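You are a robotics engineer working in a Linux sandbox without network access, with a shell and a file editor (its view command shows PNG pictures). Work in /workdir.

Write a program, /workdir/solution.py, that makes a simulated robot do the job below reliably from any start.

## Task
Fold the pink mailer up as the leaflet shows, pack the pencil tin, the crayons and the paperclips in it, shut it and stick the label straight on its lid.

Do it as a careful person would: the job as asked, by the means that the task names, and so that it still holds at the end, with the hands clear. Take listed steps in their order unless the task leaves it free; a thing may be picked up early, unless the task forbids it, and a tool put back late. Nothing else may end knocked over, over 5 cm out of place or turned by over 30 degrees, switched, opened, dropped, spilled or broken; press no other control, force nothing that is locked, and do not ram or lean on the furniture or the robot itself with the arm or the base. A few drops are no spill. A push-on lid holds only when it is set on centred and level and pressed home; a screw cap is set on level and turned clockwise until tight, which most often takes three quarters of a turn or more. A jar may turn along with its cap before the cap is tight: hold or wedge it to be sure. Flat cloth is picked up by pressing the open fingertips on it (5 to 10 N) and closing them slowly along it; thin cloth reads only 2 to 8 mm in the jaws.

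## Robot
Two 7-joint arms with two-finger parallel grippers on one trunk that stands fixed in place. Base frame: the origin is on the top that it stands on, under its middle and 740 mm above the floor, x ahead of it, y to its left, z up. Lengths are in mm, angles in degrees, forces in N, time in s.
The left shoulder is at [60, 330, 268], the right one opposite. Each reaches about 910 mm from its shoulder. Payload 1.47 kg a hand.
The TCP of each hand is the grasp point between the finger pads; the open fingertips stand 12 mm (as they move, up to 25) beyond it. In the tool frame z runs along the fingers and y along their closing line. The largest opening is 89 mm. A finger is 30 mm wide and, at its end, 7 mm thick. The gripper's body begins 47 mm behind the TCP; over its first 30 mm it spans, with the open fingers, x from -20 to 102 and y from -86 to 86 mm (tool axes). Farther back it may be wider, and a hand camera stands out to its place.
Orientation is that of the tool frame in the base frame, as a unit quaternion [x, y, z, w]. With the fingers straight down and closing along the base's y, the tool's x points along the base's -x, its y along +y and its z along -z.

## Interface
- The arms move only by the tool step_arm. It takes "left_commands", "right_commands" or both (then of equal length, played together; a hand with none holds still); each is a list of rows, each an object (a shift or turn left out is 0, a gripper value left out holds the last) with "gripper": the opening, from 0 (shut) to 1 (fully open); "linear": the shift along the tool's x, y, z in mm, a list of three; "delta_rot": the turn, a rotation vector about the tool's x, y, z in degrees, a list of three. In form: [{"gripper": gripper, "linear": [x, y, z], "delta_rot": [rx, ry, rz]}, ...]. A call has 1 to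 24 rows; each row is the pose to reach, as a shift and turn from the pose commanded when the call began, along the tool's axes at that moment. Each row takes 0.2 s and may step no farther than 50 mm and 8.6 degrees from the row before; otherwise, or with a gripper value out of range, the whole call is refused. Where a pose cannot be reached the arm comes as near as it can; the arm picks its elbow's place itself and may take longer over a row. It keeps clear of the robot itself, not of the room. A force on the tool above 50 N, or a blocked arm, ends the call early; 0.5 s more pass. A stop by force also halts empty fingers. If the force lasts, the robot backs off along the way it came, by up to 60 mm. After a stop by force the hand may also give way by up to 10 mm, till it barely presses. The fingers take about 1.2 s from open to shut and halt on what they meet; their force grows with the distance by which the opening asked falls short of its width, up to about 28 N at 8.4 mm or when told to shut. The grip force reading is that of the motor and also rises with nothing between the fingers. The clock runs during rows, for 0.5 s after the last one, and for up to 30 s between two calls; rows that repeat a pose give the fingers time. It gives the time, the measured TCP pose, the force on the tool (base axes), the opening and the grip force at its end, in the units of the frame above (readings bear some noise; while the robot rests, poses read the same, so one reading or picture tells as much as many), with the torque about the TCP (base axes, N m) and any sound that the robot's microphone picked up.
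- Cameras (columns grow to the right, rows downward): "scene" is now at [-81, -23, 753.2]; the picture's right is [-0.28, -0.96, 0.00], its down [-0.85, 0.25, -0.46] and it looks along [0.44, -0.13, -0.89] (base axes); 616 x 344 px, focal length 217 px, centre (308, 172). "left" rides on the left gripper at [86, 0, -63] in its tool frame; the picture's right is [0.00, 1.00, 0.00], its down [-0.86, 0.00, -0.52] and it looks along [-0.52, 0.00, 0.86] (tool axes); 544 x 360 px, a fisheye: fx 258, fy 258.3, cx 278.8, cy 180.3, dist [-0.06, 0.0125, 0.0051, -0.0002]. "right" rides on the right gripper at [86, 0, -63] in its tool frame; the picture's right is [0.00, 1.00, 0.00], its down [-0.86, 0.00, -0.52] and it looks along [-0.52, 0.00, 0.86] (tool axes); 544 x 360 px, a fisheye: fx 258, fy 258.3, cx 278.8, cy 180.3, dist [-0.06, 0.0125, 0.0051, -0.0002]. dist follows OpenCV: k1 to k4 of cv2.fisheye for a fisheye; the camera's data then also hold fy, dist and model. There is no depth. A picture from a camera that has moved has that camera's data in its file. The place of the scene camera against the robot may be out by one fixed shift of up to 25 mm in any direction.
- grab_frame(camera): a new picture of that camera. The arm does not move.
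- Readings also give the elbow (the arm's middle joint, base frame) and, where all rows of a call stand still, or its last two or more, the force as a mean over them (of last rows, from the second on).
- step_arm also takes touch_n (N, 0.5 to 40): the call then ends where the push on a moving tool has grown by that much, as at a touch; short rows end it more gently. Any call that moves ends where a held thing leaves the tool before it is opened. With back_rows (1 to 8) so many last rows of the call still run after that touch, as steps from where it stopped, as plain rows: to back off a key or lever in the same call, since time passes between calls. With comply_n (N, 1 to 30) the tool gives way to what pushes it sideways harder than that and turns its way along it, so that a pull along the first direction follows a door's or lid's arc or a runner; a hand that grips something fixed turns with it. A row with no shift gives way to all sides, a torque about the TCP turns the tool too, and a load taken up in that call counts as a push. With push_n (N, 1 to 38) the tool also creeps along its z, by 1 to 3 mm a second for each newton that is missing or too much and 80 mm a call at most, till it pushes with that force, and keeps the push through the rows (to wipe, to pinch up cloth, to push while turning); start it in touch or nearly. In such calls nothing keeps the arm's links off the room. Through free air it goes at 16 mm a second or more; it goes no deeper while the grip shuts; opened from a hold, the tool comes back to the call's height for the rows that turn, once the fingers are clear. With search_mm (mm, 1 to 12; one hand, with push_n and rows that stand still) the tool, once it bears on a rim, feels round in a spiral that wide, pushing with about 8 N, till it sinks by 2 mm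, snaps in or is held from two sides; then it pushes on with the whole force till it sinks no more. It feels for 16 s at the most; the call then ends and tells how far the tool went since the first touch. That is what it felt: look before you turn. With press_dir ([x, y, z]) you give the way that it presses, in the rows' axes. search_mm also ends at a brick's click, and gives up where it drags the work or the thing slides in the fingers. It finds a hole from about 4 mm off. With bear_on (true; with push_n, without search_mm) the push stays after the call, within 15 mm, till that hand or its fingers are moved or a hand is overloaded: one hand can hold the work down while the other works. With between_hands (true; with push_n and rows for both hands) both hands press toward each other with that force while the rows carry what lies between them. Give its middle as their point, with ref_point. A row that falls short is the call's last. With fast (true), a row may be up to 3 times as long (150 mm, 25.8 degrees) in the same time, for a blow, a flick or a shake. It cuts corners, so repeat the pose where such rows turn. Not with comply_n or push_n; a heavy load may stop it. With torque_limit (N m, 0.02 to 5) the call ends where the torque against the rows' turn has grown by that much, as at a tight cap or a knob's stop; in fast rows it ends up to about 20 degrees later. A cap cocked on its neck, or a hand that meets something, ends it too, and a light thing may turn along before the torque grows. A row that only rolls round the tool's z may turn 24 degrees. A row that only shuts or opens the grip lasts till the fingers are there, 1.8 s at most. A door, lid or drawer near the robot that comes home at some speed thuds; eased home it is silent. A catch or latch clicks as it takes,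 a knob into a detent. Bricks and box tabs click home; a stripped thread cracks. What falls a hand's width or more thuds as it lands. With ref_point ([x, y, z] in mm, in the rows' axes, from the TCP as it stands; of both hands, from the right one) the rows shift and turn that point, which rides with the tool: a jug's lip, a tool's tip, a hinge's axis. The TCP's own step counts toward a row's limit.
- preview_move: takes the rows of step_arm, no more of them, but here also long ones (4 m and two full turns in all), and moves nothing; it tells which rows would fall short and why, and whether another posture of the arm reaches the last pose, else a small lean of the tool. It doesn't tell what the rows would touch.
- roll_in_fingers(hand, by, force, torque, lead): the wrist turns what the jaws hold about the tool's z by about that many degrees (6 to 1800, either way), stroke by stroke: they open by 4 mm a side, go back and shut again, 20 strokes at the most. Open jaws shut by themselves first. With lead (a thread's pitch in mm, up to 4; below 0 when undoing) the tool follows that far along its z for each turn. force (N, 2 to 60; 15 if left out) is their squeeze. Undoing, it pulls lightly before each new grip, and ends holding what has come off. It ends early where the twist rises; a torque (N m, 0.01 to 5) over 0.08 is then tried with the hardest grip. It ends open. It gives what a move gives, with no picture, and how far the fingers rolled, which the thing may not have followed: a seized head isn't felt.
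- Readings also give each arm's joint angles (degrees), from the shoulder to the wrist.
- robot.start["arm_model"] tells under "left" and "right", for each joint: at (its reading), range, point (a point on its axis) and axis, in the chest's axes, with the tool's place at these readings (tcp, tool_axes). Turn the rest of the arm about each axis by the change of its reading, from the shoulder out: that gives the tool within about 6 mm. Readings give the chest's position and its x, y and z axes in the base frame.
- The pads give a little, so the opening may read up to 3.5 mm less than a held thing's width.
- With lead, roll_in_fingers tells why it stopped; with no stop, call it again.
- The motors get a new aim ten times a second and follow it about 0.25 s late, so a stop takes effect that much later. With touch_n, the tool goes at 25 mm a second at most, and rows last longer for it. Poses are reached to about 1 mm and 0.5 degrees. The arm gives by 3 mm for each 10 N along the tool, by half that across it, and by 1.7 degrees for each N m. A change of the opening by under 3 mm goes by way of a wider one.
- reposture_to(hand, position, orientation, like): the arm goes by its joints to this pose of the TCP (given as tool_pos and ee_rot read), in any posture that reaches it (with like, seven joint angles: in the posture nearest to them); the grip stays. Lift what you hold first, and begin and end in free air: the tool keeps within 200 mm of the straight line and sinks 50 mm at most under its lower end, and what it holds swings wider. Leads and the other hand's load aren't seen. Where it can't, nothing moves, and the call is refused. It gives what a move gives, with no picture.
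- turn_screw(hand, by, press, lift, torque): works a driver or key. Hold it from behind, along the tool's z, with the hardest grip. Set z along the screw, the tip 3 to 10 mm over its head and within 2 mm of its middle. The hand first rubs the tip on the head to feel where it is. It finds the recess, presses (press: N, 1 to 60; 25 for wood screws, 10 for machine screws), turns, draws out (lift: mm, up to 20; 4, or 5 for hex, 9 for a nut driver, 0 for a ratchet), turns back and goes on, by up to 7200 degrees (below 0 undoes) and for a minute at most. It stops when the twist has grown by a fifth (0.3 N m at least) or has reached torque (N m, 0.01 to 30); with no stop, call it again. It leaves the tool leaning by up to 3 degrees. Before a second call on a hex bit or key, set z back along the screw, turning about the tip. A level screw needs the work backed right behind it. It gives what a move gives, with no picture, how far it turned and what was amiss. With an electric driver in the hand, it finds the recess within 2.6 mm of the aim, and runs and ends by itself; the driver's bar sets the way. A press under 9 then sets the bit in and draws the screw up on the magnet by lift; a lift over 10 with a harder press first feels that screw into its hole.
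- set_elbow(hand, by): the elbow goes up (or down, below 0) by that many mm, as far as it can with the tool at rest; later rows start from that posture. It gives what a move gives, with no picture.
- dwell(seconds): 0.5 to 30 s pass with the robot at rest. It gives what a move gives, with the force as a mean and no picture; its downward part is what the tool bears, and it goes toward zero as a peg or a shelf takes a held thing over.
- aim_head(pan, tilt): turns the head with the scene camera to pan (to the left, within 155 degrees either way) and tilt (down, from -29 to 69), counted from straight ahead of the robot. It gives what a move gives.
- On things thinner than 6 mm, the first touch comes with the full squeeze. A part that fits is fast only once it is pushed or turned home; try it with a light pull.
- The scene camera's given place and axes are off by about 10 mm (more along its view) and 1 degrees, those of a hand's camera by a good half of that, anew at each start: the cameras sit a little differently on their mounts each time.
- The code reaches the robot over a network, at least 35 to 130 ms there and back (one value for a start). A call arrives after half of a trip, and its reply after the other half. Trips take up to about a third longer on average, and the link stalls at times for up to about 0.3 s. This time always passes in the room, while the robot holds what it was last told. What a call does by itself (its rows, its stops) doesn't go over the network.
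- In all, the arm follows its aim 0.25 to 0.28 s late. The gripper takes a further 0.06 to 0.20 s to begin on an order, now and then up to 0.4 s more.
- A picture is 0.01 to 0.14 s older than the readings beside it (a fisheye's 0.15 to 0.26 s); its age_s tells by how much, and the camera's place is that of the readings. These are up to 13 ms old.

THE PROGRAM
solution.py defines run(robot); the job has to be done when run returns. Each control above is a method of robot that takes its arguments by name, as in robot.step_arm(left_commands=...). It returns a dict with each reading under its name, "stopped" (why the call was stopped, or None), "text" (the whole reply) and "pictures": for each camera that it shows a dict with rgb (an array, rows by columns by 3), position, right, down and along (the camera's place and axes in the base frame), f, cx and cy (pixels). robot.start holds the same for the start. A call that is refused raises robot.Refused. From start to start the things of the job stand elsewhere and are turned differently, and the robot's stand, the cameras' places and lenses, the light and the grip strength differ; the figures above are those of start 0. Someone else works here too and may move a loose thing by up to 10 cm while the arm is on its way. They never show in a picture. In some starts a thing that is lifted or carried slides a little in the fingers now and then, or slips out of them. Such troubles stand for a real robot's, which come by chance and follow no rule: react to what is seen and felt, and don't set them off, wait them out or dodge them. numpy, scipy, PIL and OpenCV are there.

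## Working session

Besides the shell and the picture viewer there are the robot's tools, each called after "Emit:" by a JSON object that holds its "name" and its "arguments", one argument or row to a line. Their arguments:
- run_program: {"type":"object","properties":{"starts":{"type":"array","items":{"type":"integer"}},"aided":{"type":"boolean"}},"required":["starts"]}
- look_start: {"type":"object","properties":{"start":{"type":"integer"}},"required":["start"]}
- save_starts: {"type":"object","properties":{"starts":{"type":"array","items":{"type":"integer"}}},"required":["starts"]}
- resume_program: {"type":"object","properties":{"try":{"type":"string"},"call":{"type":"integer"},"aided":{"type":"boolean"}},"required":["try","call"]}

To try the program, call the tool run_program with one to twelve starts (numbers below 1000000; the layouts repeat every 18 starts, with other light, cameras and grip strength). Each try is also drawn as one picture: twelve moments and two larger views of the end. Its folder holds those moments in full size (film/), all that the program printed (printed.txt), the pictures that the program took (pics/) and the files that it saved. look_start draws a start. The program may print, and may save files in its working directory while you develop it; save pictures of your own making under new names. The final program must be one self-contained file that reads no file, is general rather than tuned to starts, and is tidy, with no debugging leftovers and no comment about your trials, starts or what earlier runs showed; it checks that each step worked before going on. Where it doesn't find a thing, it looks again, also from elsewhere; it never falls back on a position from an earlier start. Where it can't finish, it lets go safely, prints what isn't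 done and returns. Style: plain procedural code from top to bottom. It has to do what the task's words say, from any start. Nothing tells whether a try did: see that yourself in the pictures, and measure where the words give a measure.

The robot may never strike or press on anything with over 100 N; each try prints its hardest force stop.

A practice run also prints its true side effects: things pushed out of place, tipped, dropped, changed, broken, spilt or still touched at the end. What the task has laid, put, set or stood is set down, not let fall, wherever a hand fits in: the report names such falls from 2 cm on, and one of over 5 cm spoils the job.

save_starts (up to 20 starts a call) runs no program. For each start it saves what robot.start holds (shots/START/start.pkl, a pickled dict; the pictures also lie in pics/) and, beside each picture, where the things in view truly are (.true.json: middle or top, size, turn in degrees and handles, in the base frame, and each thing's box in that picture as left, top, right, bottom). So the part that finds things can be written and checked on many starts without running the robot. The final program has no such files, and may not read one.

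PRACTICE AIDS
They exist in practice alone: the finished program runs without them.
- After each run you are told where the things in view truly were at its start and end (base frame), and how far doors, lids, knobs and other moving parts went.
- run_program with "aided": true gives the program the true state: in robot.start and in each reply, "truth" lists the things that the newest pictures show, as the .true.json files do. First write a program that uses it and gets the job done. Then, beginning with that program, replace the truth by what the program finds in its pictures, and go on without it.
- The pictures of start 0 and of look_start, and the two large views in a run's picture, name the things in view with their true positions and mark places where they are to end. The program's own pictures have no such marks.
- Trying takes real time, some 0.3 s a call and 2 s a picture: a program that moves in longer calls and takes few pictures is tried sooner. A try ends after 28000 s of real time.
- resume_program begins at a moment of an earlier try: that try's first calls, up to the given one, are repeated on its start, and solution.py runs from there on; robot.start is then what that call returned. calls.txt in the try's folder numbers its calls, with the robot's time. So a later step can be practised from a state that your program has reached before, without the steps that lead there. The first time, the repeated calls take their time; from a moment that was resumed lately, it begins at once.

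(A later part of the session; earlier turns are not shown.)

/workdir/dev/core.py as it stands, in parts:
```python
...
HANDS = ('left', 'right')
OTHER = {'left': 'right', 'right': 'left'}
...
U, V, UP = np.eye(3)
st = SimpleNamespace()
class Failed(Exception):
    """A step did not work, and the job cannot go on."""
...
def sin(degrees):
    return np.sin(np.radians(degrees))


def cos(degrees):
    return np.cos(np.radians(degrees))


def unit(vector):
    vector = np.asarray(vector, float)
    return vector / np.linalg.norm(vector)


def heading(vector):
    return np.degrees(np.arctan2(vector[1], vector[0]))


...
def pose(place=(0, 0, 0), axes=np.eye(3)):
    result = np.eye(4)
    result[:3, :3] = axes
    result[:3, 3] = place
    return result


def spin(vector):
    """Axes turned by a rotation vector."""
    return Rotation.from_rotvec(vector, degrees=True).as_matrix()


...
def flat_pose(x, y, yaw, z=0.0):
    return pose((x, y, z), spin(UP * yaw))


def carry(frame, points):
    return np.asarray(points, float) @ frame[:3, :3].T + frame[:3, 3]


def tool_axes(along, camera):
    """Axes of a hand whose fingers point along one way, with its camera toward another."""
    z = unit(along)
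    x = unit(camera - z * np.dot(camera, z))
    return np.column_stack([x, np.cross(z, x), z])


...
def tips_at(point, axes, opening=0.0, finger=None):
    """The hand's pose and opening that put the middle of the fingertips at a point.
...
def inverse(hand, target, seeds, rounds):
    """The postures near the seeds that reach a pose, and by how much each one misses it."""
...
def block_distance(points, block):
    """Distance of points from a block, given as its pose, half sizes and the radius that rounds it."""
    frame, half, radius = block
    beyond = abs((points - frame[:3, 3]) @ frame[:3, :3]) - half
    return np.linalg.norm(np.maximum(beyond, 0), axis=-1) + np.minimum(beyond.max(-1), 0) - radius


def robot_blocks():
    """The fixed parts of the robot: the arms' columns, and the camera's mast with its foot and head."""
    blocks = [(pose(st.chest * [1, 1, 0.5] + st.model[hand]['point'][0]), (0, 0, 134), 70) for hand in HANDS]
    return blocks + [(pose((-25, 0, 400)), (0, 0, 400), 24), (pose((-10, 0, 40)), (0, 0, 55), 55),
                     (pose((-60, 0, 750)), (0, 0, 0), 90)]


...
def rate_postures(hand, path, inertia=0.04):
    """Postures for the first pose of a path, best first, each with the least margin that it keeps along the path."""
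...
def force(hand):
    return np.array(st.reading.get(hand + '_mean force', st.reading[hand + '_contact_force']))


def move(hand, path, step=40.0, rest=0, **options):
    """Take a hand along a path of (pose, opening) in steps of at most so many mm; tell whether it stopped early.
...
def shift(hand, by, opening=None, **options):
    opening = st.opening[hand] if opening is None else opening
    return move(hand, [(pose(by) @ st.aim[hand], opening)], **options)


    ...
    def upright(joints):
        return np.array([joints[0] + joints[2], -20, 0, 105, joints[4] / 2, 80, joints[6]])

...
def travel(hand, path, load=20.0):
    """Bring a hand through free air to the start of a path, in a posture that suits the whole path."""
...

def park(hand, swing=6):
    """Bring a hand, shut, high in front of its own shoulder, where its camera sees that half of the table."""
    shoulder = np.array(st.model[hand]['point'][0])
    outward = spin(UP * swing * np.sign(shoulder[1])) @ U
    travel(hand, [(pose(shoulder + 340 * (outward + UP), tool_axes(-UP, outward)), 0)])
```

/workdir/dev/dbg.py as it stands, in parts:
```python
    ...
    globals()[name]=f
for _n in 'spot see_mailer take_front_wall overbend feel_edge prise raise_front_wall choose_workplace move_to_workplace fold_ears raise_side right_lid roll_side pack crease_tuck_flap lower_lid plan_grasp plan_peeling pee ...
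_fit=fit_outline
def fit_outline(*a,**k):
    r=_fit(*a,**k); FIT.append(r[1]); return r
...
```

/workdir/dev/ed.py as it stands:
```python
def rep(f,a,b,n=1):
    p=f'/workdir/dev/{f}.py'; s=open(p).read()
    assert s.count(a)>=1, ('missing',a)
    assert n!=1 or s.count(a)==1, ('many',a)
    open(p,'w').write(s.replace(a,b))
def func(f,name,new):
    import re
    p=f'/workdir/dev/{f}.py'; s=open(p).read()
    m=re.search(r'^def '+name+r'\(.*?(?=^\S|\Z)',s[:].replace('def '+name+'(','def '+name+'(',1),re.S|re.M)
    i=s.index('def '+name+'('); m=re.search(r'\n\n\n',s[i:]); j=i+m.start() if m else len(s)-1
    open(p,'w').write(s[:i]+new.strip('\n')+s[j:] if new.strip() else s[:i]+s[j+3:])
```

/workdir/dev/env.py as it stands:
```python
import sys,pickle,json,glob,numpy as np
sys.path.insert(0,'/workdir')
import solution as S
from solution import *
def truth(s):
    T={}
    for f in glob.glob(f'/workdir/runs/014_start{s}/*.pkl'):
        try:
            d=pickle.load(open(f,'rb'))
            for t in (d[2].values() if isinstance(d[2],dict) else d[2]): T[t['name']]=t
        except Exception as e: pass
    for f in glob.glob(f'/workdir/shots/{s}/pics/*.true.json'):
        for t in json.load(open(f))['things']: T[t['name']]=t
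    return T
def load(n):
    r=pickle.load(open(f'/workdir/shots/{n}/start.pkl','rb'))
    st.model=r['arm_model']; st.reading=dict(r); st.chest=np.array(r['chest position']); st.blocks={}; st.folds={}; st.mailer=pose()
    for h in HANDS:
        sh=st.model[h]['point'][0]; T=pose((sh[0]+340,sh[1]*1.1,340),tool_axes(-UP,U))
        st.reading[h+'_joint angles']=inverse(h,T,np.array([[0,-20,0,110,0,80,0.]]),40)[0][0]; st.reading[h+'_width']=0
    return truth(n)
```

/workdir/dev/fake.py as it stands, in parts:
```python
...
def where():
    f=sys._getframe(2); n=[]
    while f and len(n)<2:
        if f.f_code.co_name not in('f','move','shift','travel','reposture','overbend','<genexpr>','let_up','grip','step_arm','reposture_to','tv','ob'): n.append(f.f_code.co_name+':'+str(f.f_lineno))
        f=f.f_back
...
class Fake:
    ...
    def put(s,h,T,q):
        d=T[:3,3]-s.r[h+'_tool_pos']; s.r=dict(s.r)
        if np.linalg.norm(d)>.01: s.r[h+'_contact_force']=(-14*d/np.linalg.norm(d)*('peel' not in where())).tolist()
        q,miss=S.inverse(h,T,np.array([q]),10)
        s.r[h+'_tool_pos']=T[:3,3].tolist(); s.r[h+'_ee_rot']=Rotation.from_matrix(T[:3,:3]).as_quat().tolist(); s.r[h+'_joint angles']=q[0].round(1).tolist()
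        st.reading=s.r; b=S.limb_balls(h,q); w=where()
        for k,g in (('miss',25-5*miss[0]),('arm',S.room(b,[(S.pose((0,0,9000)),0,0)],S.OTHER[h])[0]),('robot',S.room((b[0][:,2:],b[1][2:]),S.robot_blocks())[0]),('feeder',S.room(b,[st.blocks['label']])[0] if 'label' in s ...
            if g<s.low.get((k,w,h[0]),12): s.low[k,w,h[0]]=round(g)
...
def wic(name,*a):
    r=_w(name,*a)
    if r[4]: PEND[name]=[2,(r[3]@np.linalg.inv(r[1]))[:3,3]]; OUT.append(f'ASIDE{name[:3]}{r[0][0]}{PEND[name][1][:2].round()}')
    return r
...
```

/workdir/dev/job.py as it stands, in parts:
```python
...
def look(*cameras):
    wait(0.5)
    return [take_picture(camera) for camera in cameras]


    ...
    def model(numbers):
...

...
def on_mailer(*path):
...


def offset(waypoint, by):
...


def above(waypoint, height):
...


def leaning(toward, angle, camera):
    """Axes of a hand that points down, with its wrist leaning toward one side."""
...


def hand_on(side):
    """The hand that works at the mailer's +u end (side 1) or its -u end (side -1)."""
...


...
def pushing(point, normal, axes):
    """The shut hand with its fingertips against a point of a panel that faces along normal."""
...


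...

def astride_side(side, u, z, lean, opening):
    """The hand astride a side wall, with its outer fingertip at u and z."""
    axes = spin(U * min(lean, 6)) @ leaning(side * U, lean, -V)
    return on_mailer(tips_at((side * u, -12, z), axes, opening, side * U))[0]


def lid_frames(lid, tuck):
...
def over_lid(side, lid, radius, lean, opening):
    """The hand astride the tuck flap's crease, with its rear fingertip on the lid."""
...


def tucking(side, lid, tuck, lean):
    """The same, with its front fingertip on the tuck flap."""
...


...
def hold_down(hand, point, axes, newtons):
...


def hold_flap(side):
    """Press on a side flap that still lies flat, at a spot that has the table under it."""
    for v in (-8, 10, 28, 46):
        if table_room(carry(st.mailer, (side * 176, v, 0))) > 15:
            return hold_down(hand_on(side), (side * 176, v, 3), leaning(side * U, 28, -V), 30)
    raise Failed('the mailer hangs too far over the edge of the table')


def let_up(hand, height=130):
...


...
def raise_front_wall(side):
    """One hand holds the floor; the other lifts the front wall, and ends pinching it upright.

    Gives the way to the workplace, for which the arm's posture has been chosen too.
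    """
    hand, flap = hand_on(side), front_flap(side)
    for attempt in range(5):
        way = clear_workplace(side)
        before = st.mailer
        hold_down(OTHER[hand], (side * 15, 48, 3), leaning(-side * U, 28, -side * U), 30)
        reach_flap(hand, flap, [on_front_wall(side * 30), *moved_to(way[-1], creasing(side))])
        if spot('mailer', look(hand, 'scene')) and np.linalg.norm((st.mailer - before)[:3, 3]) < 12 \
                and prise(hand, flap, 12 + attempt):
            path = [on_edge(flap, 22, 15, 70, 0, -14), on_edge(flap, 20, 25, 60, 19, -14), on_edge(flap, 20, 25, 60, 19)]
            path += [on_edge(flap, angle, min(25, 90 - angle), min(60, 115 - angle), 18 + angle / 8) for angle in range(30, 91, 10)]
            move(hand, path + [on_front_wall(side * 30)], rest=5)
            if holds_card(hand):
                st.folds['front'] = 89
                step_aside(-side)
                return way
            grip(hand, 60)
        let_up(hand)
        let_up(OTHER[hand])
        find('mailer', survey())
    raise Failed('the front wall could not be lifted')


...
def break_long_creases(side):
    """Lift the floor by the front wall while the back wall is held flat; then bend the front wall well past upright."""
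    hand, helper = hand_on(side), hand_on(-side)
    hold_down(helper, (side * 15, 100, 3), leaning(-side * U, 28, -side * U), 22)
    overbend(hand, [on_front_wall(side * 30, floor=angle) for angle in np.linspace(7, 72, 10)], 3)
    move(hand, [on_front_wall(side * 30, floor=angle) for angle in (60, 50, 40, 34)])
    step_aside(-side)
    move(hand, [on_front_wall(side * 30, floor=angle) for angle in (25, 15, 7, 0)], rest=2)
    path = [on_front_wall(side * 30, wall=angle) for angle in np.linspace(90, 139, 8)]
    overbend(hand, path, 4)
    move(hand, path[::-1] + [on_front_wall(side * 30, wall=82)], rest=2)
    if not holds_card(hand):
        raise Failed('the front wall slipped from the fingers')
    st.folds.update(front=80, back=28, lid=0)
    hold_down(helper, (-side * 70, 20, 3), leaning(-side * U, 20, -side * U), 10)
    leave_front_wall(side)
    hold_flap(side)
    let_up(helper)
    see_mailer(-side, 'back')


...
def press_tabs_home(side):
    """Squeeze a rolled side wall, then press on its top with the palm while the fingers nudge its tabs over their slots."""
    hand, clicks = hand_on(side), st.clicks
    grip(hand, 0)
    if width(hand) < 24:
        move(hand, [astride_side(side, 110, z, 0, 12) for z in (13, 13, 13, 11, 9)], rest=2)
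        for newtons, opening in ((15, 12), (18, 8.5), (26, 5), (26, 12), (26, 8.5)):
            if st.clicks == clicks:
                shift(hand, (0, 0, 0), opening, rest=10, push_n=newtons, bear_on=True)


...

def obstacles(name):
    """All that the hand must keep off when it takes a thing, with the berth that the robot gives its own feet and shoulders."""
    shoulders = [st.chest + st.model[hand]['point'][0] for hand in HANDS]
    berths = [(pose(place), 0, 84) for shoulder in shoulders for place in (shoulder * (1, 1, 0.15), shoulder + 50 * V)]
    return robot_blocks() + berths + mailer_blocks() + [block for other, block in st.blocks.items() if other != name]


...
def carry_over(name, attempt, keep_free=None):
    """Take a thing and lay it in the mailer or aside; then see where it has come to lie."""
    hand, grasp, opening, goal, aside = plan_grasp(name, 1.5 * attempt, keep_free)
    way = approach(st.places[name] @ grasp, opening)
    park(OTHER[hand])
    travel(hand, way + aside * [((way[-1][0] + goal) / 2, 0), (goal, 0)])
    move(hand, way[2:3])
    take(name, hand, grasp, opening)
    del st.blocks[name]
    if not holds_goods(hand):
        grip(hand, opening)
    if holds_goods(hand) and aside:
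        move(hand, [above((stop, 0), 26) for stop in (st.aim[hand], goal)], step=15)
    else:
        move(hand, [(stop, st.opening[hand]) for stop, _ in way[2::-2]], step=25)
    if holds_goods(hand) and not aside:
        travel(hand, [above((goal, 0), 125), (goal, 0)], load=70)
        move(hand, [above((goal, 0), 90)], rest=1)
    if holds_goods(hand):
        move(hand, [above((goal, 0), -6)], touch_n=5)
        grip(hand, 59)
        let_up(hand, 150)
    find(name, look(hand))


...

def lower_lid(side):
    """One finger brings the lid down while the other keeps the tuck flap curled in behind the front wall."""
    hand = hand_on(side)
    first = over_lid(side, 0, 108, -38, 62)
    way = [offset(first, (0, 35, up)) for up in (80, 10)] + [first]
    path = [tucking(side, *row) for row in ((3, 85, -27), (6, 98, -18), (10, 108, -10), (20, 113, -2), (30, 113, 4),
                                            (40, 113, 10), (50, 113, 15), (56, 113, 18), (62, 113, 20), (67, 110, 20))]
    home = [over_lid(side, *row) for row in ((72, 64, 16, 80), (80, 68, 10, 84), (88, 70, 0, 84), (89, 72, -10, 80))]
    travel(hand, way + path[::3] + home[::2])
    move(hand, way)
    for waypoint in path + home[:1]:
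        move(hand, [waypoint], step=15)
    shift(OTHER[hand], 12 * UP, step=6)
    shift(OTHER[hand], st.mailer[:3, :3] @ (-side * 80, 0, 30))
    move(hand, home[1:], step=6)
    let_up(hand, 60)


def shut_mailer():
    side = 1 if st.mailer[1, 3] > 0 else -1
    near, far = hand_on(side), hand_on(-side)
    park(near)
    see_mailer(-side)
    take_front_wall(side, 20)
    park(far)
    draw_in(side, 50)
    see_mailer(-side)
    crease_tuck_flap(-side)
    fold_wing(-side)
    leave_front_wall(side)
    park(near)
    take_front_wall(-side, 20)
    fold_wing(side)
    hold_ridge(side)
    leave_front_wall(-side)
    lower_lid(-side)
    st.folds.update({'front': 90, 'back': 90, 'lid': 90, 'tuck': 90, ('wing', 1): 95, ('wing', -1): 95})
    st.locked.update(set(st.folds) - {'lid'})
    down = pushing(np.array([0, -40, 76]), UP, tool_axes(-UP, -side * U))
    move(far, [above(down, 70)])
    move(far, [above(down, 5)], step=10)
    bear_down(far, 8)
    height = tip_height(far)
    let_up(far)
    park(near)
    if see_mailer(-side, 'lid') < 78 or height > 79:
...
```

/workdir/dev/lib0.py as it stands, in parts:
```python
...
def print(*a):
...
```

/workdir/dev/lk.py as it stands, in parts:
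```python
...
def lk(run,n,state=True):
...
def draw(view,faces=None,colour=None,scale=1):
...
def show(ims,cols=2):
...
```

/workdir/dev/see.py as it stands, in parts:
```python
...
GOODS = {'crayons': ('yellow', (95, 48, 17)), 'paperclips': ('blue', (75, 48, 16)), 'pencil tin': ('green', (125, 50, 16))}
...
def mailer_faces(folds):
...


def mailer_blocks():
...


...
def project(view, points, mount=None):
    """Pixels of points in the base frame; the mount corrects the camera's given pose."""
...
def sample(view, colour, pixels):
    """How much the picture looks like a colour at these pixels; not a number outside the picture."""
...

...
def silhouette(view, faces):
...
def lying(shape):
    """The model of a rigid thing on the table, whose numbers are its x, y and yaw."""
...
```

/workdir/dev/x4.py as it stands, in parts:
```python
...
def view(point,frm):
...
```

```bash
cd /workdir && python - <<'E'
import sys; sys.path.insert(0,'dev')
from ed import *
func('job','astride_side','''
def astride_side(side, u, z, lean, opening):
    """The hand astride a side wall, with its outer fingertip at u and z and its wrist clear of the upright lid."""
    axes = spin(U * np.clip(lean, 4, 6)) @ leaning(side * U, lean, -V)
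    return on_mailer(tips_at((side * u, -22, z), axes, opening, side * U))[0]
''')
rep('job','''            if st.clicks == clicks:
                shift(hand, (0, 0, 0), opening, rest=10, push_n=newtons, bear_on=True)''',
'''            if st.clicks > clicks or shift(hand, (0, 0, 0), opening, rest=10, push_n=newtons, bear_on=True):
                return''')
rep('job','''def hold_flap(side):''','''def hold_middle(side, v, newtons):
    """Press on the blank just beyond its middle line, leaning out of the other hand's way."""
    outward = side * U + 0.3 * V
    hold_down(hand_on(side), (-side * 15, v, 3), leaning(outward, 28, outward), newtons)


def hold_flap(side):''')
rep('job',"hold_down(OTHER[hand], (side * 15, 48, 3), leaning(-side * U, 28, -side * U), 30)","hold_middle(-side, 48, 30)")
rep('job',"hold_down(helper, (side * 15, 100, 3), leaning(-side * U, 28, -side * U), 22)","hold_middle(-side, 100, 22)")
func('job','obstacles','''
def shoulder_berth(hand, swing):
    """The berth that the robot gives the shoulder of a parked arm, which bulges to one side."""
    shoulder = st.chest + st.model[hand]['point'][0]
    return flat_pose(*shoulder[:2], swing * np.sign(shoulder[1]), shoulder[2]) @ pose(25 * V), (0, 25, 0), 96


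def swing_from(name, hand):
    """How far an arm is swung outward when parked, so that its shoulder leaves room over a thing."""
    over = st.places[name][:3, 3] + st.chest[2] * UP
    return max((6, 90), key=lambda swing: min(block_distance(over, shoulder_berth(hand, swing)), 90) - swing / 50)


def obstacles(name):
    """All that the hand must keep off when it takes a thing, with the berth that the robot gives its own feet and shoulders."""
    berths = [shoulder_berth(hand, swing_from(name, hand)) for hand in HANDS]
    berths += [(pose(st.model[hand]['point'][0] + 40 * UP), 0, 88) for hand in HANDS]
    return robot_blocks() + berths + mailer_blocks() + [block for other, block in st.blocks.items() if other != name]
''')
rep('job',"    park(OTHER[hand])\n    travel(hand, way + aside","    park(OTHER[hand], swing_from(name, OTHER[hand]))\n    travel(hand, way + aside")
func('job','lower_lid','''
def lower_lid(side):
    """One finger brings the lid down while the other keeps the tuck flap curled in, till it is behind the front wall."""
    hand = hand_on(side)
    first = over_lid(side, 0, 108, -38, 62)
    way = [offset(first, (0, 35, up)) for up in (80, 10)] + [first]
    path = [tucking(side, *row) for row in ((3, 85, -27), (6, 98, -18), (10, 108, -10), (20, 113, -2), (30, 113, 4), (40, 114, 10))]
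    travel(hand, way + path[::2] + [tucking(side, 62, 113, 20), over_lid(side, 90, 70, 0, 84)])
    move(hand, way)
    for waypoint in path:
        move(hand, [waypoint], step=15)
    for tuck in (118, 124, 130):
        for lid, lean in ((50, 15), (56, 18), (62, 20), (67, 20)):
            move(hand, [tucking(side, lid, tuck, lean)], step=15, rest=2)
            if force(hand)[2] > 9:
                break
        else:
            return
        move(hand, [tucking(side, lid, tuck + 6, lean) for lid, lean in ((52, 16), (42, 11))], step=8, rest=3)
    raise Failed('the tuck flap did not go in behind the front wall')


def press_lid_home(side):
    """The other hand makes way; one finger presses the lid down, and the second pushes the front wall upright."""
    hand = hand_on(side)
    move(hand, [over_lid(side, 72, 64, 11, 80)], step=15)
    shift(OTHER[hand], 12 * UP, step=6)
    shift(OTHER[hand], st.mailer[:3, :3] @ (-side * 80, 0, 30))
    move(hand, [over_lid(side, *row) for row in ((80, 68, 6, 84), (88, 70, 0, 84), (90, 68, 14, 84))], step=6)
    move(hand, [over_lid(side, 90.5, 66, 14, opening) for opening in (80, 74, 70, 66)], rest=5)
    move(hand, [over_lid(side, 90, 66, 14, opening) for opening in (70, 74, 80)], rest=2)
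    let_up(hand, 60)
''')
rep('job',"    lower_lid(-side)\n","    lower_lid(-side)\n    press_lid_home(-side)\n")
rep('dbg',"lower_lid plan_grasp","lower_lid press_lid_home plan_grasp")
E
./b core see job dbg; time ./f 0 1 2 3 4 5 6 7 8 9 10 11 12 13 14 16 17
```

```text
23:04:07
0 choose_workplace -1 380,-115,95 gap39 fold_ears:1171L=-0f fold_ears:1171R=16 ASIDEpapr[ 276. -480.] carry_over:1398R=25f | miss@hold_down<hold_middle:901L=-49 miss@step_aside:920L=-69 robot@crease_back_wall:1152L=11 | Stopped: the tuck flap did not go in behind the front wall. Not done: shutting it, sticking the label on. end 605
1 choose_workplace -1 380,-160,90 gap-7 ASIDEpapr[ 354. -525.] fold_ears:1171L=17 fold_ears:1171R=14 | miss@hold_down<hold_middle:901L=-169 miss@step_aside:920L=-10 | Stopped: the tuck flap did not go in behind the front wall. Not done: shutting it, sticking the label on. end 596
2 choose_workplace -1 380,-160,90 gap24 hold_down<hold_middle:901L=-7 fold_ears:1171L=17 fold_ears:1171R=14 | arm@hold_down<hold_middle:901L=-22 | Stopped: the tuck flap did not go in behind the front wall. Not done: shutting it, sticking the label on. end 574
3 choose_workplace 1 380,160,90 gap68 fold_ears:1171R=17 fold_ears:1171L=14 ASIDEcral[ 258. -219.] carry_over:1398L=27f | miss@hold_down<hold_middle:901R=-6 miss@step_aside:920R=-9 | Stopped: the tuck flap did not go in behind the front wall. Not done: shutting it, sticking the label on. end 606
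4 choose_workplace 1 380,160,90 gap5 ASIDEcrar[ 326. -193.] reach_flap<raise_front_wall:1083L=18 fold_ears:1171R=17 fold_ears:1171L=14 | miss@step_aside:920R=-9 | Stopped: the tuck flap did not go in behind the front wall. Not done: shutting it, sticking the label on. end 603
5 choose_workplace -1 380,-115,95 gap-8 ASIDEpapr[ 249. -588.] fold_ears:1171L=-0f fold_ears:1171R=16 | miss@step_aside:920L=-69 robot@crease_back_wall:1152L=11 feeder@raise_side:1190L=2 | Stopped: the tuck flap did not go in behind the front wall. Not done: shutting it, sticking the label on. end 605
6 choose_workplace 1 380,160,90 gap51 hold_down<hold_middle:901R=-10 fold_ears:1171R=17 fold_ears:1171L=14 carry_over:1398L=0 | arm@hold_down<hold_middle:901R=-25 arm@carry_over:1399L=-19 robot@carry_over:1399L=3 arm@take:1389L=0 robot@take:1389L=2 robot@take:1390L=6 robot@carry_over:1407L=3 arm@carry_over:1407L=-19 | Stopped: the tuck flap did not go in behind the front wall. Not done: shutting it, sticking the label on. end 601
7 choose_workplace 1 396,115,90 gap11 hold_down<hold_middle:901R=1 fold_ears:1171R=8 fold_ears:1171L=22f ASIDEpenl[ 200. -170.] | arm@hold_down<hold_middle:901R=-14 | Stopped: the tuck flap did not go in behind the front wall. Not done: shutting it, sticking the label on. end 632
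8 choose_workplace -1 348,-115,95 gap34 reach_flap<raise_front_wall:1083R=17 hold_down<hold_middle:901L=26f crease_back_wall:1151L=10 fold_ears:1171L=-10f fold_ears:1171R=20f ASIDEcrar[ 292. -464.] fold_wing:1460R=12 | miss@step_aside:920L=-20 arm@hold_down<hold_middle:901L=-34 robot@raise_back_wall:1136L=1 robot@crease_back_wall:1151L=1 robot@crease_back_wall:1152L=-6 miss@crease_back_wall:1158L=-84 | Stopped: the tuck flap did not go in behind the front wall. Not done: shutting it, sticking the label on. end 616
9 choose_workplace 1 396,100,95 gap-8 ASIDEcral[ 313. -298.] fold_ears:1171R=14 fold_ears:1171L=8f carry_over:1398L=14 | miss@step_aside:920R=-2967 robot@step_aside:920R=1 miss@leave_front_wall:942L=-699 miss@leave_front_wall:943L=-694 miss@hold_down<hold_flap:908L=-640 arm@carry_over:1399L=-1 arm@carry_over:1407L=-1 | Stopped: the tuck flap did not go in behind the front wall. Not done: shutting it, sticking the label on. end 628
10 choose_workplace 1 380,160,90 gap-8 ASIDEcrar[ 295. -446.] fold_ears:1171R=17 fold_ears:1171L=14 ASIDEpenl[ 205. -145.] carry_over:1398L=9 | miss@step_aside:920R=-8 arm@carry_over:1399L=-6 arm@take:1389L=8 | Stopped: the tuck flap did not go in behind the front wall. Not done: shutting it, sticking the label on. end 629
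11 choose_workplace 1 380,160,90 gap26 reach_flap<raise_front_wall:1083L=18 fold_ears:1171R=17 fold_ears:1171L=14 | miss@step_aside:920R=-9 | Stopped: the tuck flap did not go in behind the front wall. Not done: shutting it, sticking the label on. end 604
12 choose_workplace 1 380,160,90 gap16 fold_ears:1171R=17 fold_ears:1171L=14 carry_over:1398L=13 | miss@step_aside:920R=-9 arm@carry_over:1399L=-1 robot@carry_over:1399L=-2 robot@take:1389L=7 robot@carry_over:1407L=-1 arm@carry_over:1407L=-2 | Stopped: the tuck flap did not go in behind the front wall. Not done: shutting it, sticking the label on. end 604
13 choose_workplace 1 380,160,90 gap-8 ASIDEpapl[ 265. -314.] reach_flap<raise_front_wall:1083L=18 fold_ears:1171R=17 fold_ears:1171L=14 ASIDEpenl[ 232. -206.] | miss@step_aside:920R=-9 | Stopped: the tuck flap did not go in behind the front wall. Not done: shutting it, sticking the label on. end 627
14 choose_workplace -1 380,-160,90 gap22 reach_flap<raise_front_wall:1083R=18 fold_ears:1171L=17 fold_ears:1171R=14 | miss@step_aside:920L=-9 | Stopped: the tuck flap did not go in behind the front wall. Not done: shutting it, sticking the label on. end 577
16 choose_workplace -1 348,-100,100 gap-8 ASIDEpapr[ 313. -507.] reach_flap<raise_front_wall:1083R=17 crease_back_wall:1151L=7 fold_ears:1171L=-15f fold_ears:1171R=13 fold_wing:1460R=12 | miss@hold_down<hold_middle:901L=-33 robot@raise_back_wall:1136L=-4 robot@crease_back_wall:1151L=-3 robot@crease_back_wall:1152L=-9 miss@crease_back_wall:1158L=-136 robot@fold_ears:1174L=4 | Stopped: the tuck flap did not go in behind the front wall. Not done: shutting it, sticking the label on. end 613
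17 choose_workplace 1 396,175,95 gap16 fold_ears:1171L=11 | | Stopped: the tuck flap did not go in behind the front wall. Not done: shutting it, sticking the label on. end 600
real	4m42.258s
user	9m12.358s
sys	0m2.854s
```

```bash
cd /workdir && python - <<'E'
import sys; sys.path.insert(0,'dev')
from ed import *
func('job','hold_middle','''
def hold_floor(side):
    """Press on the floor just beyond its middle, leaning out of the other hand's way as far as the wrist need not flip over."""
    hand, point = hand_on(side), np.array([-side * 15, 48, 3])
    for lean in (28, 19):
        axes = leaning(side * U, lean, side * U)
        if rate_postures(hand, [above(pushing(point, UP, axes), height) for height in (130, 0)])[0][0, 5] > 0:
            break
    hold_down(hand, point, axes, 30)
''')
rep('job',"hold_middle(-side, 48, 30)","hold_floor(-side)")
rep('job',"hold_middle(-side, 100, 22)","hold_down(helper, (side * 15, 100, 3), leaning(-side * U, 28, -side * U), 22)")
rep('fake',"*('peel' not in where())","*(not where().startswith(('peel','lower_lid')))")
E
./b core see job dbg; time ./f 6 9 13 17 10 12
```

```text
23:10:19
6 choose_workplace 1 380,160,90 gap51 fold_ears:1175R=17 fold_ears:1175L=14 carry_over:1402L=0  | arm@carry_over:1403L=-19 robot@carry_over:1403L=3 arm@take:1393L=0 robot@take:1393L=2 robot@take:1394L=6 robot@carry_over:1411L=3 arm@carry_over:1411L=-19 | end 715
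9 choose_workplace 1 396,100,95 gap-8 ASIDEcral[ 313. -298.] fold_ears:1175R=14 fold_ears:1175L=8f carry_over:1402L=14  | arm@hold_down<break_long_creases:1115R=8 miss@leave_front_wall:946L=-699 miss@leave_front_wall:947L=-694 miss@hold_down<hold_flap:912L=-640 arm@carry_over:1403L=-1 arm@carry_over:1411L=-1 | end 736
10 choose_workplace 1 380,160,90 gap-8 ASIDEcrar[ 295. -446.] fold_ears:1175R=17 fold_ears:1175L=14 ASIDEpenl[ 205. -145.] carry_over:1402L=9  | arm@carry_over:1403L=-6 arm@take:1393L=8 | end 743
12 choose_workplace 1 380,160,90 gap16 fold_ears:1175R=17 fold_ears:1175L=14 carry_over:1402L=13  | arm@carry_over:1403L=-1 robot@carry_over:1403L=-2 robot@take:1393L=7 robot@carry_over:1411L=-1 arm@carry_over:1411L=-2 | end 712
13 choose_workplace 1 380,160,90 gap-8 ASIDEpapl[ 265. -314.] reach_flap<raise_front_wall:1087L=18 fold_ears:1175R=17 fold_ears:1175L=14 ASIDEpenl[ 232. -206.]  | arm@prise:1071L=7 arm@prise:1073L=10 arm@raise_front_wall:1092L=9 | end 739
17 choose_workplace 1 396,175,95 gap16 fold_ears:1175L=11  | | end 713
real	2m3.177s
user	3m56.763s
sys	0m1.288s
```

```bash
cd /workdir && python - <<'E'
import sys; sys.path.insert(0,'dev')
from env import *
np.set_printoptions(precision=0,suppress=True,linewidth=200)
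for n in range(18):
    r=pickle.load(open(f'/workdir/shots/{n}/start.pkl','rb')); T=truth(n)
    print(n,np.array(r['left_tool_pos']),np.array(r['right_tool_pos']),' '.join(f"{k[:3]}({T[k]['centre'][0]:.0f},{T[k]['centre'][1]:.0f},{T[k]['yaw']:.0f})" for k in ('crayons','paperclips','pencil tin','label') if k in T))
load(0)
for rad,z in ((340,340),(400,340),(440,340),(400,450),(420,520),(400,200)):
    T=pose((60+rad,-330,z),tool_axes(-UP,U)); print(rad,z,inverse('right',T,np.array([[0,-20,0,110,0,80,0.]]),40)[0][0])
E
```

```text
0 [388. -53. 323.] [  68. -730.  279.] cra(338,-481,-88) pap(189,-430,61) pen(30,-553,-59) lab(266,286,62)
1 [463. -10. 261.] [  68. -730.  295.] cra(196,-428,-13) pap(354,-405,-129) pen(252,-567,101) lab(89,185,112)
2 [390. -35. 322.] [  68. -730.  345.] cra(251,-451,-173) pap(204,-609,130) pen(71,-530,173) lab(300,310,116)
3 [420. 194. 274.] [ 359. -156.  331.] cra(171,-269,-67) pap(343,-298,-35) pen(-3,-163,-160) lab(97,487,99)
4 [482. 443. 299.] [463.   3. 236.] cra(286,-124,153) pap(244,-292,-160) pen(89,-86,82) lab(146,538,68)
5 [388. -48. 319.] [  68. -730.  345.] cra(322,-484,84) pap(324,-381,1) pen(139,-574,62) lab(282,275,103)
6 [420. 484. 300.] [462.  19. 236.] cra(182,-149,87) pap(282,-192,26) pen(33,-186,92) lab(106,563,121)
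7 [459. 399. 274.] [456. -78. 258.] cra(336,-204,-23) pap(225,-166,109) pen(62,-194,-100) lab(155,480,77)
8 [462. -34. 238.] [  68. -730.  268.] cra(152,-464,21) pap(228,-592,-58) pen(-11,-448,106) lab(-1,157,86)
9 [417. 200. 311.] [ 373. -119.  330.] cra(340,-223,-81) pap(69,-139,-79) pen(202,-346,119) lab(287,498,128)
10 [382. 384. 292.] [462. -13. 263.] cra(354,-111,179) pap(309,-245,-60) pen(25,-145,83) lab(207,564,82)
11 [392. 247. 314.] [ 494. -114.  266.] cra(154,-229,85) pap(270,-219,124) pen(42,-183,-131) lab(138,472,54)
12 [379. 266. 305.] [462. -24. 245.] cra(194,-182,3) pap(346,-170,34) pen(34,-206,162) lab(126,480,76)
13 [430. 446. 270.] [564. -82. 264.] cra(279,-212,172) pap(333,-126,-100) pen(94,-230,175) lab(48,537,59)
14 [507. -12. 277.] [  68. -730.  252.] cra(209,-488,-61) pap(311,-505,16) pen(93,-507,59) lab(94,139,76)
15 [462.  21. 259.] [ 378. -267.  310.] cra(169,237,-62) pap(69,216,121) pen(323,153,153) lab(289,-464,-87)
16 [461. -43. 215.] [  68. -730.  345.] cra(101,-664,150) pap(313,-427,-11) pen(188,-563,171) lab(23,141,54)
17 [360. 395. 345.] [463.  13. 294.] cra(2,-213,77) pap(222,-237,-174) pen(300,-136,-1) lab(163,598,79)
340 340 [ -0. -27.   0. 124.  -0.  83.   0.]
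400 340 [ -0. -15.   0. 114.  -0.  81.  -0.]
440 340 [ -0.  -8.   0. 107.  -0.  81.  -0.]
400 450 [ -0. -11.   0.  91.  -0.  99.   0.]
420 520 [ -0.   2.   0.  65.  -0. 113.   0.]
400 200 [ -0. -11.   0. 134.  -0.  57.  -0.]
```

```bash
cd /workdir && python - <<'E'
import sys; sys.path.insert(0,'dev')
from ed import *
func('core','park','''
def park(hand, swing=6):
    """Bring a hand, shut, high in front of its own shoulder, where its camera sees that half of the table.

    Swung far outward, the arm stands taller, which takes its elbow out of the other arm's way.
    """
    shoulder = np.array(st.model[hand]['point'][0])
    outward = spin(UP * swing * np.sign(shoulder[1])) @ U
    reach, height = (340, 340) if swing < 60 else (400, 510)
    travel(hand, [(pose(shoulder + reach * outward + height * UP, tool_axes(-UP, outward)), 0)])
''')
rep('fake',"    if r[4]: PEND","    OUT.append(f'{name[:3]}:{r[0][0]}lean{np.degrees(np.arccos(-r[1][2,2])):.0f}cam{S.heading((st.places[name]@r[1])[:,0]):.0f}')\n    if r[4]: PEND")
E
tail -c 200 dev/core.py; ./b core see job dbg; time ./f 6 9 10 12 3 4 7 11
```

```text
in(UP * swing * np.sign(shoulder[1])) @ U
    reach, height = (340, 340) if swing < 60 else (400, 510)
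    travel(hand, [(pose(shoulder + reach * outward + height * UP, tool_axes(-UP, outward)), 0)])
23:14:02
3 choose_workplace 1 380,160,90 gap68 fold_ears:1179R=17 fold_ears:1179L=14 cra:llean28cam113 ASIDEcral[ 258. -219.] carry_over:1406L=27f cra:llean12cam-67 pap:llean12cam145 pen:llean12cam20  | | end 717
4 choose_workplace 1 380,160,90 gap5 cra:rlean12cam-27 ASIDEcrar[ 326. -193.] reach_flap<raise_front_wall:1091L=18 fold_ears:1179R=17 fold_ears:1179L=14 cra:rlean12cam-27 pap:rlean28cam20 pen:rlean2cam82  | | end 717
6 choose_workplace 1 380,160,90 gap51 fold_ears:1179R=17 fold_ears:1179L=14 cra:llean12cam87 pap:llean12cam26 pen:llean2cam114  | | end 717
7 choose_workplace 1 396,115,90 gap11 fold_ears:1179R=8 fold_ears:1179L=22f cra:rlean12cam-23 pap:rlean28cam109 pen:llean14cam81 ASIDEpenl[ 200. -170.] pen:llean12cam80  | | end 743
9 choose_workplace 1 396,100,95 gap-8 cra:llean12cam99 ASIDEcral[ 313. -298.] fold_ears:1179R=14 fold_ears:1179L=8f cra:llean12cam99 pap:llean2cam-57 pen:llean7cam119  | arm@hold_down<break_long_creases:1119R=8 miss@leave_front_wall:950L=-699 miss@leave_front_wall:951L=-694 miss@hold_down<hold_flap:916L=-640 | end 736
10 choose_workplace 1 380,160,90 gap-8 cra:rlean12cam-1 ASIDEcrar[ 295. -446.] fold_ears:1179R=17 fold_ears:1179L=14 cra:rlean12cam-1 pap:rlean28cam-60 pen:llean7cam61 ASIDEpenl[ 205. -145.] pen:llean12cam83  | | end 743
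11 choose_workplace 1 380,160,90 gap26 reach_flap<raise_front_wall:1091L=18 fold_ears:1179R=17 fold_ears:1179L=14 cra:llean12cam85 pap:llean12cam124 pen:llean12cam49  | | end 712
12 choose_workplace 1 380,160,90 gap16 fold_ears:1179R=17 fold_ears:1179L=14 cra:llean12cam3 pap:llean12cam34 pen:llean12cam140  | | end 715
real	2m52.202s
user	5m33.175s
sys	0m1.747s
```

```bash
cd /workdir && cat > dev/dist.py <<'E'
import sys,glob,pickle,numpy as np
for f in sorted(glob.glob(f'/workdir/runs/{sys.argv[1]}*/log.pkl')):
    EV=pickle.load(open(f.replace('log.pkl','ev.pkl'),'rb'))[0]; last={}; out=[]
    for n,name,kw,r in pickle.load(open(f,'rb')):
        tag=([e['tag'] for e in EV if e['n']>=n]+['end'])[0].split()[0][:8]
        if 'held thing' in (r.get('stopped') or '') and tag not in('roll_sid','lower_li','overbend'): out.append(f'#{n} LEFT {tag}')
        if 'thud' in r.get('heard',''): out.append(f'#{n} THUD')
        for t in r.get('truth',[]):
            k=t['name']
            if k in('crayons','paperclips','pencil tin','label'):
                c=np.array(t['centre'])
                if k in last and np.linalg.norm(c-last[k])>6 and abs(c[2]-last[k][2])<1 and (c[2]<10 or k=='label'): out.append(f"#{n} {k[:3]} {np.round(c-last[k])[:2]} {tag}")
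                last[k]=c
    print(f.split('/')[3],out,[e['tag'][5:] for e in EV if e['tag'].startswith('pack')])
E
python dev/dist.py 06 | sed -E 's/ +/ /g; s/\. / /g; s/\.\]/]/g' | cut -c1-260
```

```text
060_start1 ['#116 pap [ -2 -22] overbend', '#127 THUD'] []
060_start13 [] ['crayo at[32 4 12] yaw90 tilt0', 'paper at[-32 2 11] yaw-90 tilt0']
060_start14 ['#195 LEFT end', '#201 LEFT end'] []
060_start3 ['#200 LEFT end'] []
060_start4 [] ['crayo at[33 2 12] yaw-90 tilt0', 'paper at[-32 3 11] yaw90 tilt0', 'penci at[-7 -9 28] yaw-1 tilt1']
060_start5 ['#53 THUD'] []
060_start7 [] []
060_start8 ['#155 THUD'] []
061_start1 [] []
061_start14 ['#227 LEFT see_mail', '#246 LEFT see_mail', '#256 LEFT see_mail', '#257 LEFT see_mail', '#278 LEFT see_mail', '#283 LEFT see_mail', '#311 LEFT see_mail'] []
061_start3 ['#268 cra [50 85] spot'] ['crayo at[31 8 12] yaw90 tilt0', 'paper at[-32 1 11] yaw90 tilt0', 'penci at[-11 -10 28] yaw1 tilt1']
061_start5 ['#53 THUD'] ['crayo at[30 6 12] yaw-90 tilt0']
061_start7 ['#231 LEFT see_mail', '#234 LEFT see_mail', '#238 LEFT see_mail'] []
061_start8 [] ['crayo at[32 5 12] yaw-90 tilt0', 'paper at[-31 4 11] yaw-90 tilt0', 'penci at[ 13 -10 28] yaw180 tilt0']
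062_start14 [] ['crayo at[29 3 12] yaw-89 tilt0', 'paper at[-31 2 11] yaw-89 tilt0', 'penci at[ 9 -8 28] yaw180 tilt0']
062_start37 ['#285 cra [-42 51] spot', '#286 cra [-9 12] spot'] ['crayo at[32 5 12] yaw-90 tilt0', 'paper at[-32 2 11] yaw90 tilt0', 'penci at[ 4 -14 28] yaw-180 tilt1']
062_start38 [] ['crayo at[32 3 12] yaw90 tilt0', 'paper at[-32 2 11] yaw90 tilt0', 'penci at[ 12 -11 28] yaw179 tilt0']
062_start41 [] ['crayo at[31 5 12] yaw-90 tilt0', 'paper at[-31 1 11] yaw-90 tilt0', 'penci at[ 12 -12 28] yaw180 tilt0']
062_start42 ['#278 pap [ 55 -26] spot', '#279 pap [ 7 -4] spot', '#280 pap [-15 25] spot', '#281 pap [ 8 -16] spot'] ['crayo at[31 5 12] yaw90 tilt0', 'paper at[-33 2 11] yaw-90 tilt0', 'penci at[ -5 -10 28] yaw-179 tilt1']
062_start45 [] ['crayo at[30 8 12] yaw90 tilt0', 'paper at[-30 2 11] yaw91 tilt0', 'penci at[-10 -11 28] yaw-0 tilt1']
062_start46 ['#310 pap [28 46] spot'] ['crayo at[31 3 12] yaw90 tilt0', 'paper at[-32 3 11] yaw90 tilt0', 'penci at[ 7 -13 28] yaw-0 tilt1']
062_start48 ['#443 lab [ 217 -421] see_mail'] ['crayo at[31 2 12] yaw-90 tilt0', 'paper at[-31 1 11] yaw-90 tilt0', 'penci at[ 7 -10 28] yaw180 tilt1']
062_start49 [] ['crayo at[32 3 12] yaw-90 tilt0', 'paper at[-31 1 11] yaw90 tilt0', 'penci at[ -8 -11 28] yaw-180 tilt1']
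062_start52 ['#285 LEFT see_mail', '#286 LEFT see_mail', '#287 LEFT see_mail', '#288 LEFT see_mail', '#289 LEFT see_mail', '#290 LEFT see_mail', '#291 LEFT see_mail', '#296 LEFT see_mail', '#301 LEFT see_mail', '#349 LEFT see_mail'] []
062_start53 ['#232 LEFT see_mail'] []
062_start7 [] ['crayo at[32 5 12] yaw-90 tilt0', 'paper at[-31 3 11] yaw-90 tilt0', 'penci at[ -7 -10 28] yaw2 tilt1']
```

```bash
cd /workdir && cat dev/lk.py; python - <<'E'
import sys; sys.path.insert(0,'dev')
from ed import *
func('job','see_mailer','''
def pink_cover(views, place, folds):
    """How well the mailer, at a place and with given creases, covers the pink in some pictures."""
    faces = [carry(place, face) for face in mailer_faces(folds)]
    return sum(np.sum(silhouette(view, faces) * (view.looks['pink'] - 0.35)) for view in views)


def trace_mailer(views):
    """Roughly where the half-made mailer has got to, as a pose."""
    place = st.mailer
    for step in (50, 50, 25, 25, 12, 12, 6):
        options = [place @ flat_pose(*(np.array(way) - 1) * (step, step, step / 5)) for way in np.ndindex(3, 3, 3)]
        place = max(options, key=lambda option: pink_cover(views, option, st.folds))
    return place


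def see_mailer(side, *gauged):
    """Look at the half-made mailer from one end, and measure its place and its loose creases anew.

    The gauged creases are first sought over their whole range; the least of their angles is given.
    """
    hand, outward = hand_on(side), unit(side * U - 0.8 * V)
    loose = [name for name in st.folds if name not in st.locked]

    def model(numbers):
        return lying({'pink': mailer_faces({**st.folds, **dict(zip(loose, numbers[3:]))})})(numbers[:3])

    for lean, height, lost in ((20, 240, False), (5, 310, True), (12, 280, True)):
        travel(hand, on_mailer(tips_at((side * 175, -85, height), leaning(outward, lean, outward))))
        views, folds = look(hand, 'scene', OTHER[hand]), dict(st.folds)
        place = trace_mailer(views[:2]) if lost else st.mailer
        for name in gauged:
            folds[name] = max(range(-28, 125, 4), key=lambda angle:
                              pink_cover(views[:2], place, {**folds, name: angle}) - 3 * abs(angle - st.folds[name]))
        guess = [*place[:2, 3], heading(place[:, 0])] + [folds[name] for name in loose]
        numbers, share = fit_outline(views, model, guess, [20, 20, 8] + [4] * len(loose), (20,) * lost + (12, 8, 5, 3))
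        if share > (0.42 if lost else 0.5):
            st.mailer = flat_pose(*numbers[:3])
            st.folds.update(zip(loose, numbers[3:]))
            return min([st.folds[name] for name in gauged], default=None)
    raise Failed('the mailer does not look as it should')
''')
E
./b core see job dbg; grep -h "see_mailer" runs/062*/out.txt | grep -o "q0\.[0-9]*!*" | sort | uniq -c | tr '\n' ' '
```

```text
"""offline access to lookNNN.pkl"""
import sys,pickle,numpy as np,cv2
sys.path.insert(0,'/workdir'); import solution as S
from solution import *
from PIL import Image
class R:
    def grab_frame(s,camera): return {'pictures':{camera:s.shots.pop(0)}}
def lk(run,n,state=True):
    d=pickle.load(open(f'/workdir/runs/{run}/look{n:03d}.pkl','rb'))
    if state: vars(st).update(d['st'])
    st.reading=d['reading']; st.robot=R(); st.robot.shots=list(d['shots']); lk.d=d
    return [take_picture(c) for c in d['cams']]
def draw(view,faces=None,colour=None,scale=1):
    im=np.uint8(np.clip(view.rgb*200,0,255)) if colour is None else np.uint8(np.repeat(view.looks[colour][...,None],3,2)*255)
    im=cv2.resize(im,None,fx=scale,fy=scale)
    for f in faces or []:
        rim=np.linspace(f,np.roll(f,-1,0),8,endpoint=False,axis=1).reshape(-1,3)
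        cv2.polylines(im,[np.int32(((project(view,rim)+.5)*scale-.5).clip(-3000,3000)*16)],True,(0,255,0),1,cv2.LINE_AA,4)
    return im
def show(ims,cols=2):
    h=max(i.shape[0] for i in ims); w=max(i.shape[1] for i in ims); o=np.zeros((h*-(-len(ims)//cols),w*cols,3),np.uint8)
    for k,i in enumerate(ims): o[k//cols*h:k//cols*h+i.shape[0],k%cols*w:k%cols*w+i.shape[1]]=i
    Image.fromarray(o).save('/workdir/pics/a.png')
23:17:30
      1 q0.64       1 q0.66       1 q0.67       1 q0.68       1 q0.69       2 q0.71       2 q0.73       5 q0.74       6 q0.75       5 q0.76       2 q0.77       6 q0.78       2 q0.79       5 q0.80       5 q0.81       4 q0.82       8 q0.83       7 q0.84       9 q0.85       7 q0.86      17 q0.87      15 q0.88       2 q0.89       9 q0.90      11 q0.91       2 q0.92       1 q0.93      11 q0.94       5 q0.95       4 q0.96       3 q0.97 
```

```bash
cd /workdir && cat > /tmp/t.py <<'E'
import sys,time; sys.path.insert(0,'/workdir/dev')
from lk import *
import os; os.chdir('/tmp')
rng=np.random.default_rng(0); run=sys.argv[1]
EV=pickle.load(open(f'/workdir/runs/{run}/ev.pkl','rb'))[0]
for e in EV:
    if e['tag'].startswith('see_mailer'):
        views=lk(run,e['n']); st.folds=e['folds']; true=e['mailer']; out=''
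        for k in range(2):
            a=rng.uniform(0,360); r=(100,45)[k]; st.mailer=true@flat_pose(r*cos(a),r*sin(a),rng.uniform(-20,20))
            loose=[n for n in st.folds if n not in st.locked]
            model=lambda nb: lying({'pink': mailer_faces({**st.folds, **dict(zip(loose, nb[3:]))})})(nb[:3])
            for lost in (0,1):
                t=time.time(); p=trace_mailer(views[:2]) if lost else st.mailer
                nb,sh=fit_outline(views,model,[*p[:2,3],heading(p[:,0])]+[st.folds[n] for n in loose],[20,20,8]+[4]*len(loose),(20,)*lost+(12,8,5,3))
                out+=' [%d: e%.0f q%.2f]'%(lost,np.linalg.norm(nb[:2]-true[:2,3]),sh)
        print(e['n'],out,'%.1fs'%(time.time()-t))
E
OMP_NUM_THREADS=1 python /tmp/t.py 062_start7 & OMP_NUM_THREADS=1 python /tmp/t.py 062_start38 > /tmp/o2; wait; cat /tmp/o2
```

```text
105  [0: e3 q0.64] [1: e0 q0.81] [0: e6 q0.12] [1: e0 q0.81] 1.0s
116  [0: e74 q0.12] [1: e0 q0.68] [0: e2 q0.80] [1: e0 q0.69] 1.1s
134  [0: e97 q0.08] [1: e0 q0.90] [0: e11 q0.44] [1: e0 q0.89] 0.9s
151  [0: e97 q0.05] [1: e0 q0.72] [0: e2 q0.84] [1: e0 q0.67] 1.1s
170  [0: e104 q0.03] [1: e0 q0.77] [0: e0 q0.76] [1: e0 q0.77] 1.1s
194  [0: e67 q0.35] [1: e0 q0.74] [0: e0 q0.67] [1: e1 q0.79] 1.3s
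223  [0: e90 q0.10] [1: e0 q0.86] [0: e9 q0.42] [1: e0 q0.84] 1.3s
278  [0: e84 q0.12] [1: e0 q0.88] [0: e0 q0.88] [1: e0 q0.89] 0.9s
368  [0: e113 q0.03] [1: e0 q0.86] [0: e0 q0.87] [1: e0 q0.86] 0.9s
378  [0: e67 q0.23] [1: e0 q0.72] [0: e0 q0.74] [1: e0 q0.71] 0.9s
400  [0: e91 q0.04] [1: e0 q0.84] [0: e0 q0.85] [1: e0 q0.85] 1.0s
418  [0: e75 q0.06] [1: e0 q0.74] [0: e39 q0.17] [1: e0 q0.74] 1.1s
454  [0: e75 q0.04] [1: e0 q0.86] [0: e0 q0.86] [1: e0 q0.86] 0.9s
516  [0: e123 q0.03] [1: e0 q0.87] [0: e1 q0.86] [1: e0 q0.87] 0.8s
84  [0: e125 q0.09] [1: e0 q0.88] [0: e81 q0.10] [1: e0 q0.88] 1.0s
95  [0: e101 q0.08] [1: e0 q0.84] [0: e0 q0.84] [1: e0 q0.84] 1.0s
113  [0: e96 q0.17] [1: e0 q0.89] [0: e16 q0.44] [1: e0 q0.89] 0.9s
128  [0: e94 q0.07] [1: e0 q0.74] [0: e0 q0.74] [1: e0 q0.74] 1.1s
150  [0: e85 q0.10] [1: e0 q0.79] [0: e1 q0.79] [1: e0 q0.79] 1.1s
173  [0: e71 q0.33] [1: e0 q0.80] [0: e0 q0.81] [1: e0 q0.80] 1.3s
202  [0: e52 q0.37] [1: e0 q0.82] [0: e20 q0.55] [1: e0 q0.83] 1.5s
252  [0: e69 q0.20] [1: e0 q0.87] [0: e0 q0.88] [1: e0 q0.87] 0.9s
316  [0: e118 q0.06] [1: e0 q0.88] [0: e0 q0.87] [1: e0 q0.88] 0.9s
326  [0: e88 q0.10] [1: e0 q0.75] [0: e0 q0.76] [1: e0 q0.73] 0.9s
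348  [0: e90 q0.12] [1: e0 q0.81] [0: e0 q0.79] [1: e0 q0.79] 1.0s
366  [0: e119 q0.11] [1: e0 q0.91] [0: e0 q0.91] [1: e0 q0.90] 1.0s
404  [0: e78 q0.04] [1: e0 q0.93] [0: e0 q0.94] [1: e0 q0.94] 0.8s
467  [0: e62 q0.15] [1: e0 q0.87] [0: e1 q0.50] [1: e0 q0.88] 0.8s
```

```bash
cd /workdir && python - <<'E'
import sys; sys.path.insert(0,'dev')
from ed import *
rep('job',"share > (0.42 if lost else 0.5)","share > (0.45 if lost else 0.6)")
E
./b core see job dbg; cat > /tmp/t.py <<'E'
import sys,time,glob; sys.path.insert(0,'/workdir/dev')
from lk import *
import os; os.chdir('/tmp'); ims=[]
for d in sorted(glob.glob('/workdir/runs/06[12]*')):
  run=d.split('/')[-1]; EV=pickle.load(open(d+'/ev.pkl','rb'))[0]; out=''
  for e in EV:
    if e['tag'].startswith('pack '):
        name=[g for g in GOODS if g.startswith(e['tag'].split()[1])][0]; colour,size=GOODS[name]
        view,=lk(run,e['n']); z=20+16*(name=='pencil tin')
        grid=np.insert(np.mgrid[-100:101:4,-60:61:4].reshape(2,-1).T,2,z,axis=1)
        hit=sample(view,colour,project(view,carry(st.mailer,grid)))>0.5
        out+=' %s %.2f u%d..%d v%d..%d'%(name[:3],hit.sum()*16/size[0]/size[1],*np.percentile(grid[hit,0],(2,98)),*np.percentile(grid[hit,1],(2,98)))
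        if run in('062_start7','062_start38'): ims.append(draw(view)[40:320,100:460])
  if out: print(run,out)
show(ims,3)
E
python /tmp/t.py
```

```text
23:18:28
061_start3  cra 0.99 u8..52 v-36..56 pap 0.88 u-52..-12 v-32..36 pen 0.57 u-72..48 v-32..12
061_start5  cra 0.99 u8..52 v-40..48
061_start8  cra 1.01 u8..52 v-40..52 pap 0.92 u-56..-12 v-32..36 pen 0.95 u-48..72 v-32..12
062_start14  cra 1.01 u8..52 v-44..48 pap 0.95 u-52..-8 v-32..36 pen 0.95 u-48..72 v-32..12
062_start37  cra 1.00 u8..52 v-44..48 pap 0.87 u-56..-12 v-36..32 pen 0.92 u-52..64 v-40..8
062_start38  cra 1.01 u8..52 v-44..48 pap 0.93 u-52..-12 v-36..36 pen 0.96 u-44..72 v-36..12
062_start41  cra 0.97 u8..52 v-40..48 pap 0.99 u-52..-8 v-36..36 pen 0.94 u-44..72 v-36..8
062_start42  cra 1.01 u12..56 v-40..52 pap 0.85 u-52..-12 v-32..36 pen 0.68 u-64..56 v-32..12
062_start45  cra 1.01 u8..52 v-40..52 pap 0.89 u-52..-8 v-36..32 pen 0.83 u-68..48 v-36..8
062_start46  cra 0.95 u12..56 v-40..48 pap 0.73 u-52..-12 v-28..36 pen 0.89 u-52..68 v-32..12
062_start48  cra 1.01 u8..52 v-44..48 pap 0.90 u-52..-12 v-36..36 pen 0.92 u-52..68 v-32..12
062_start49  cra 1.01 u8..52 v-44..48 pap 0.85 u-52..-12 v-36..32 pen 0.70 u-72..46 v-32..12
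062_start7  cra 0.95 u12..56 v-40..48 pap 0.64 u-52..-12 v-28..36 pen 0.74 u-64..48 v-32..12
```

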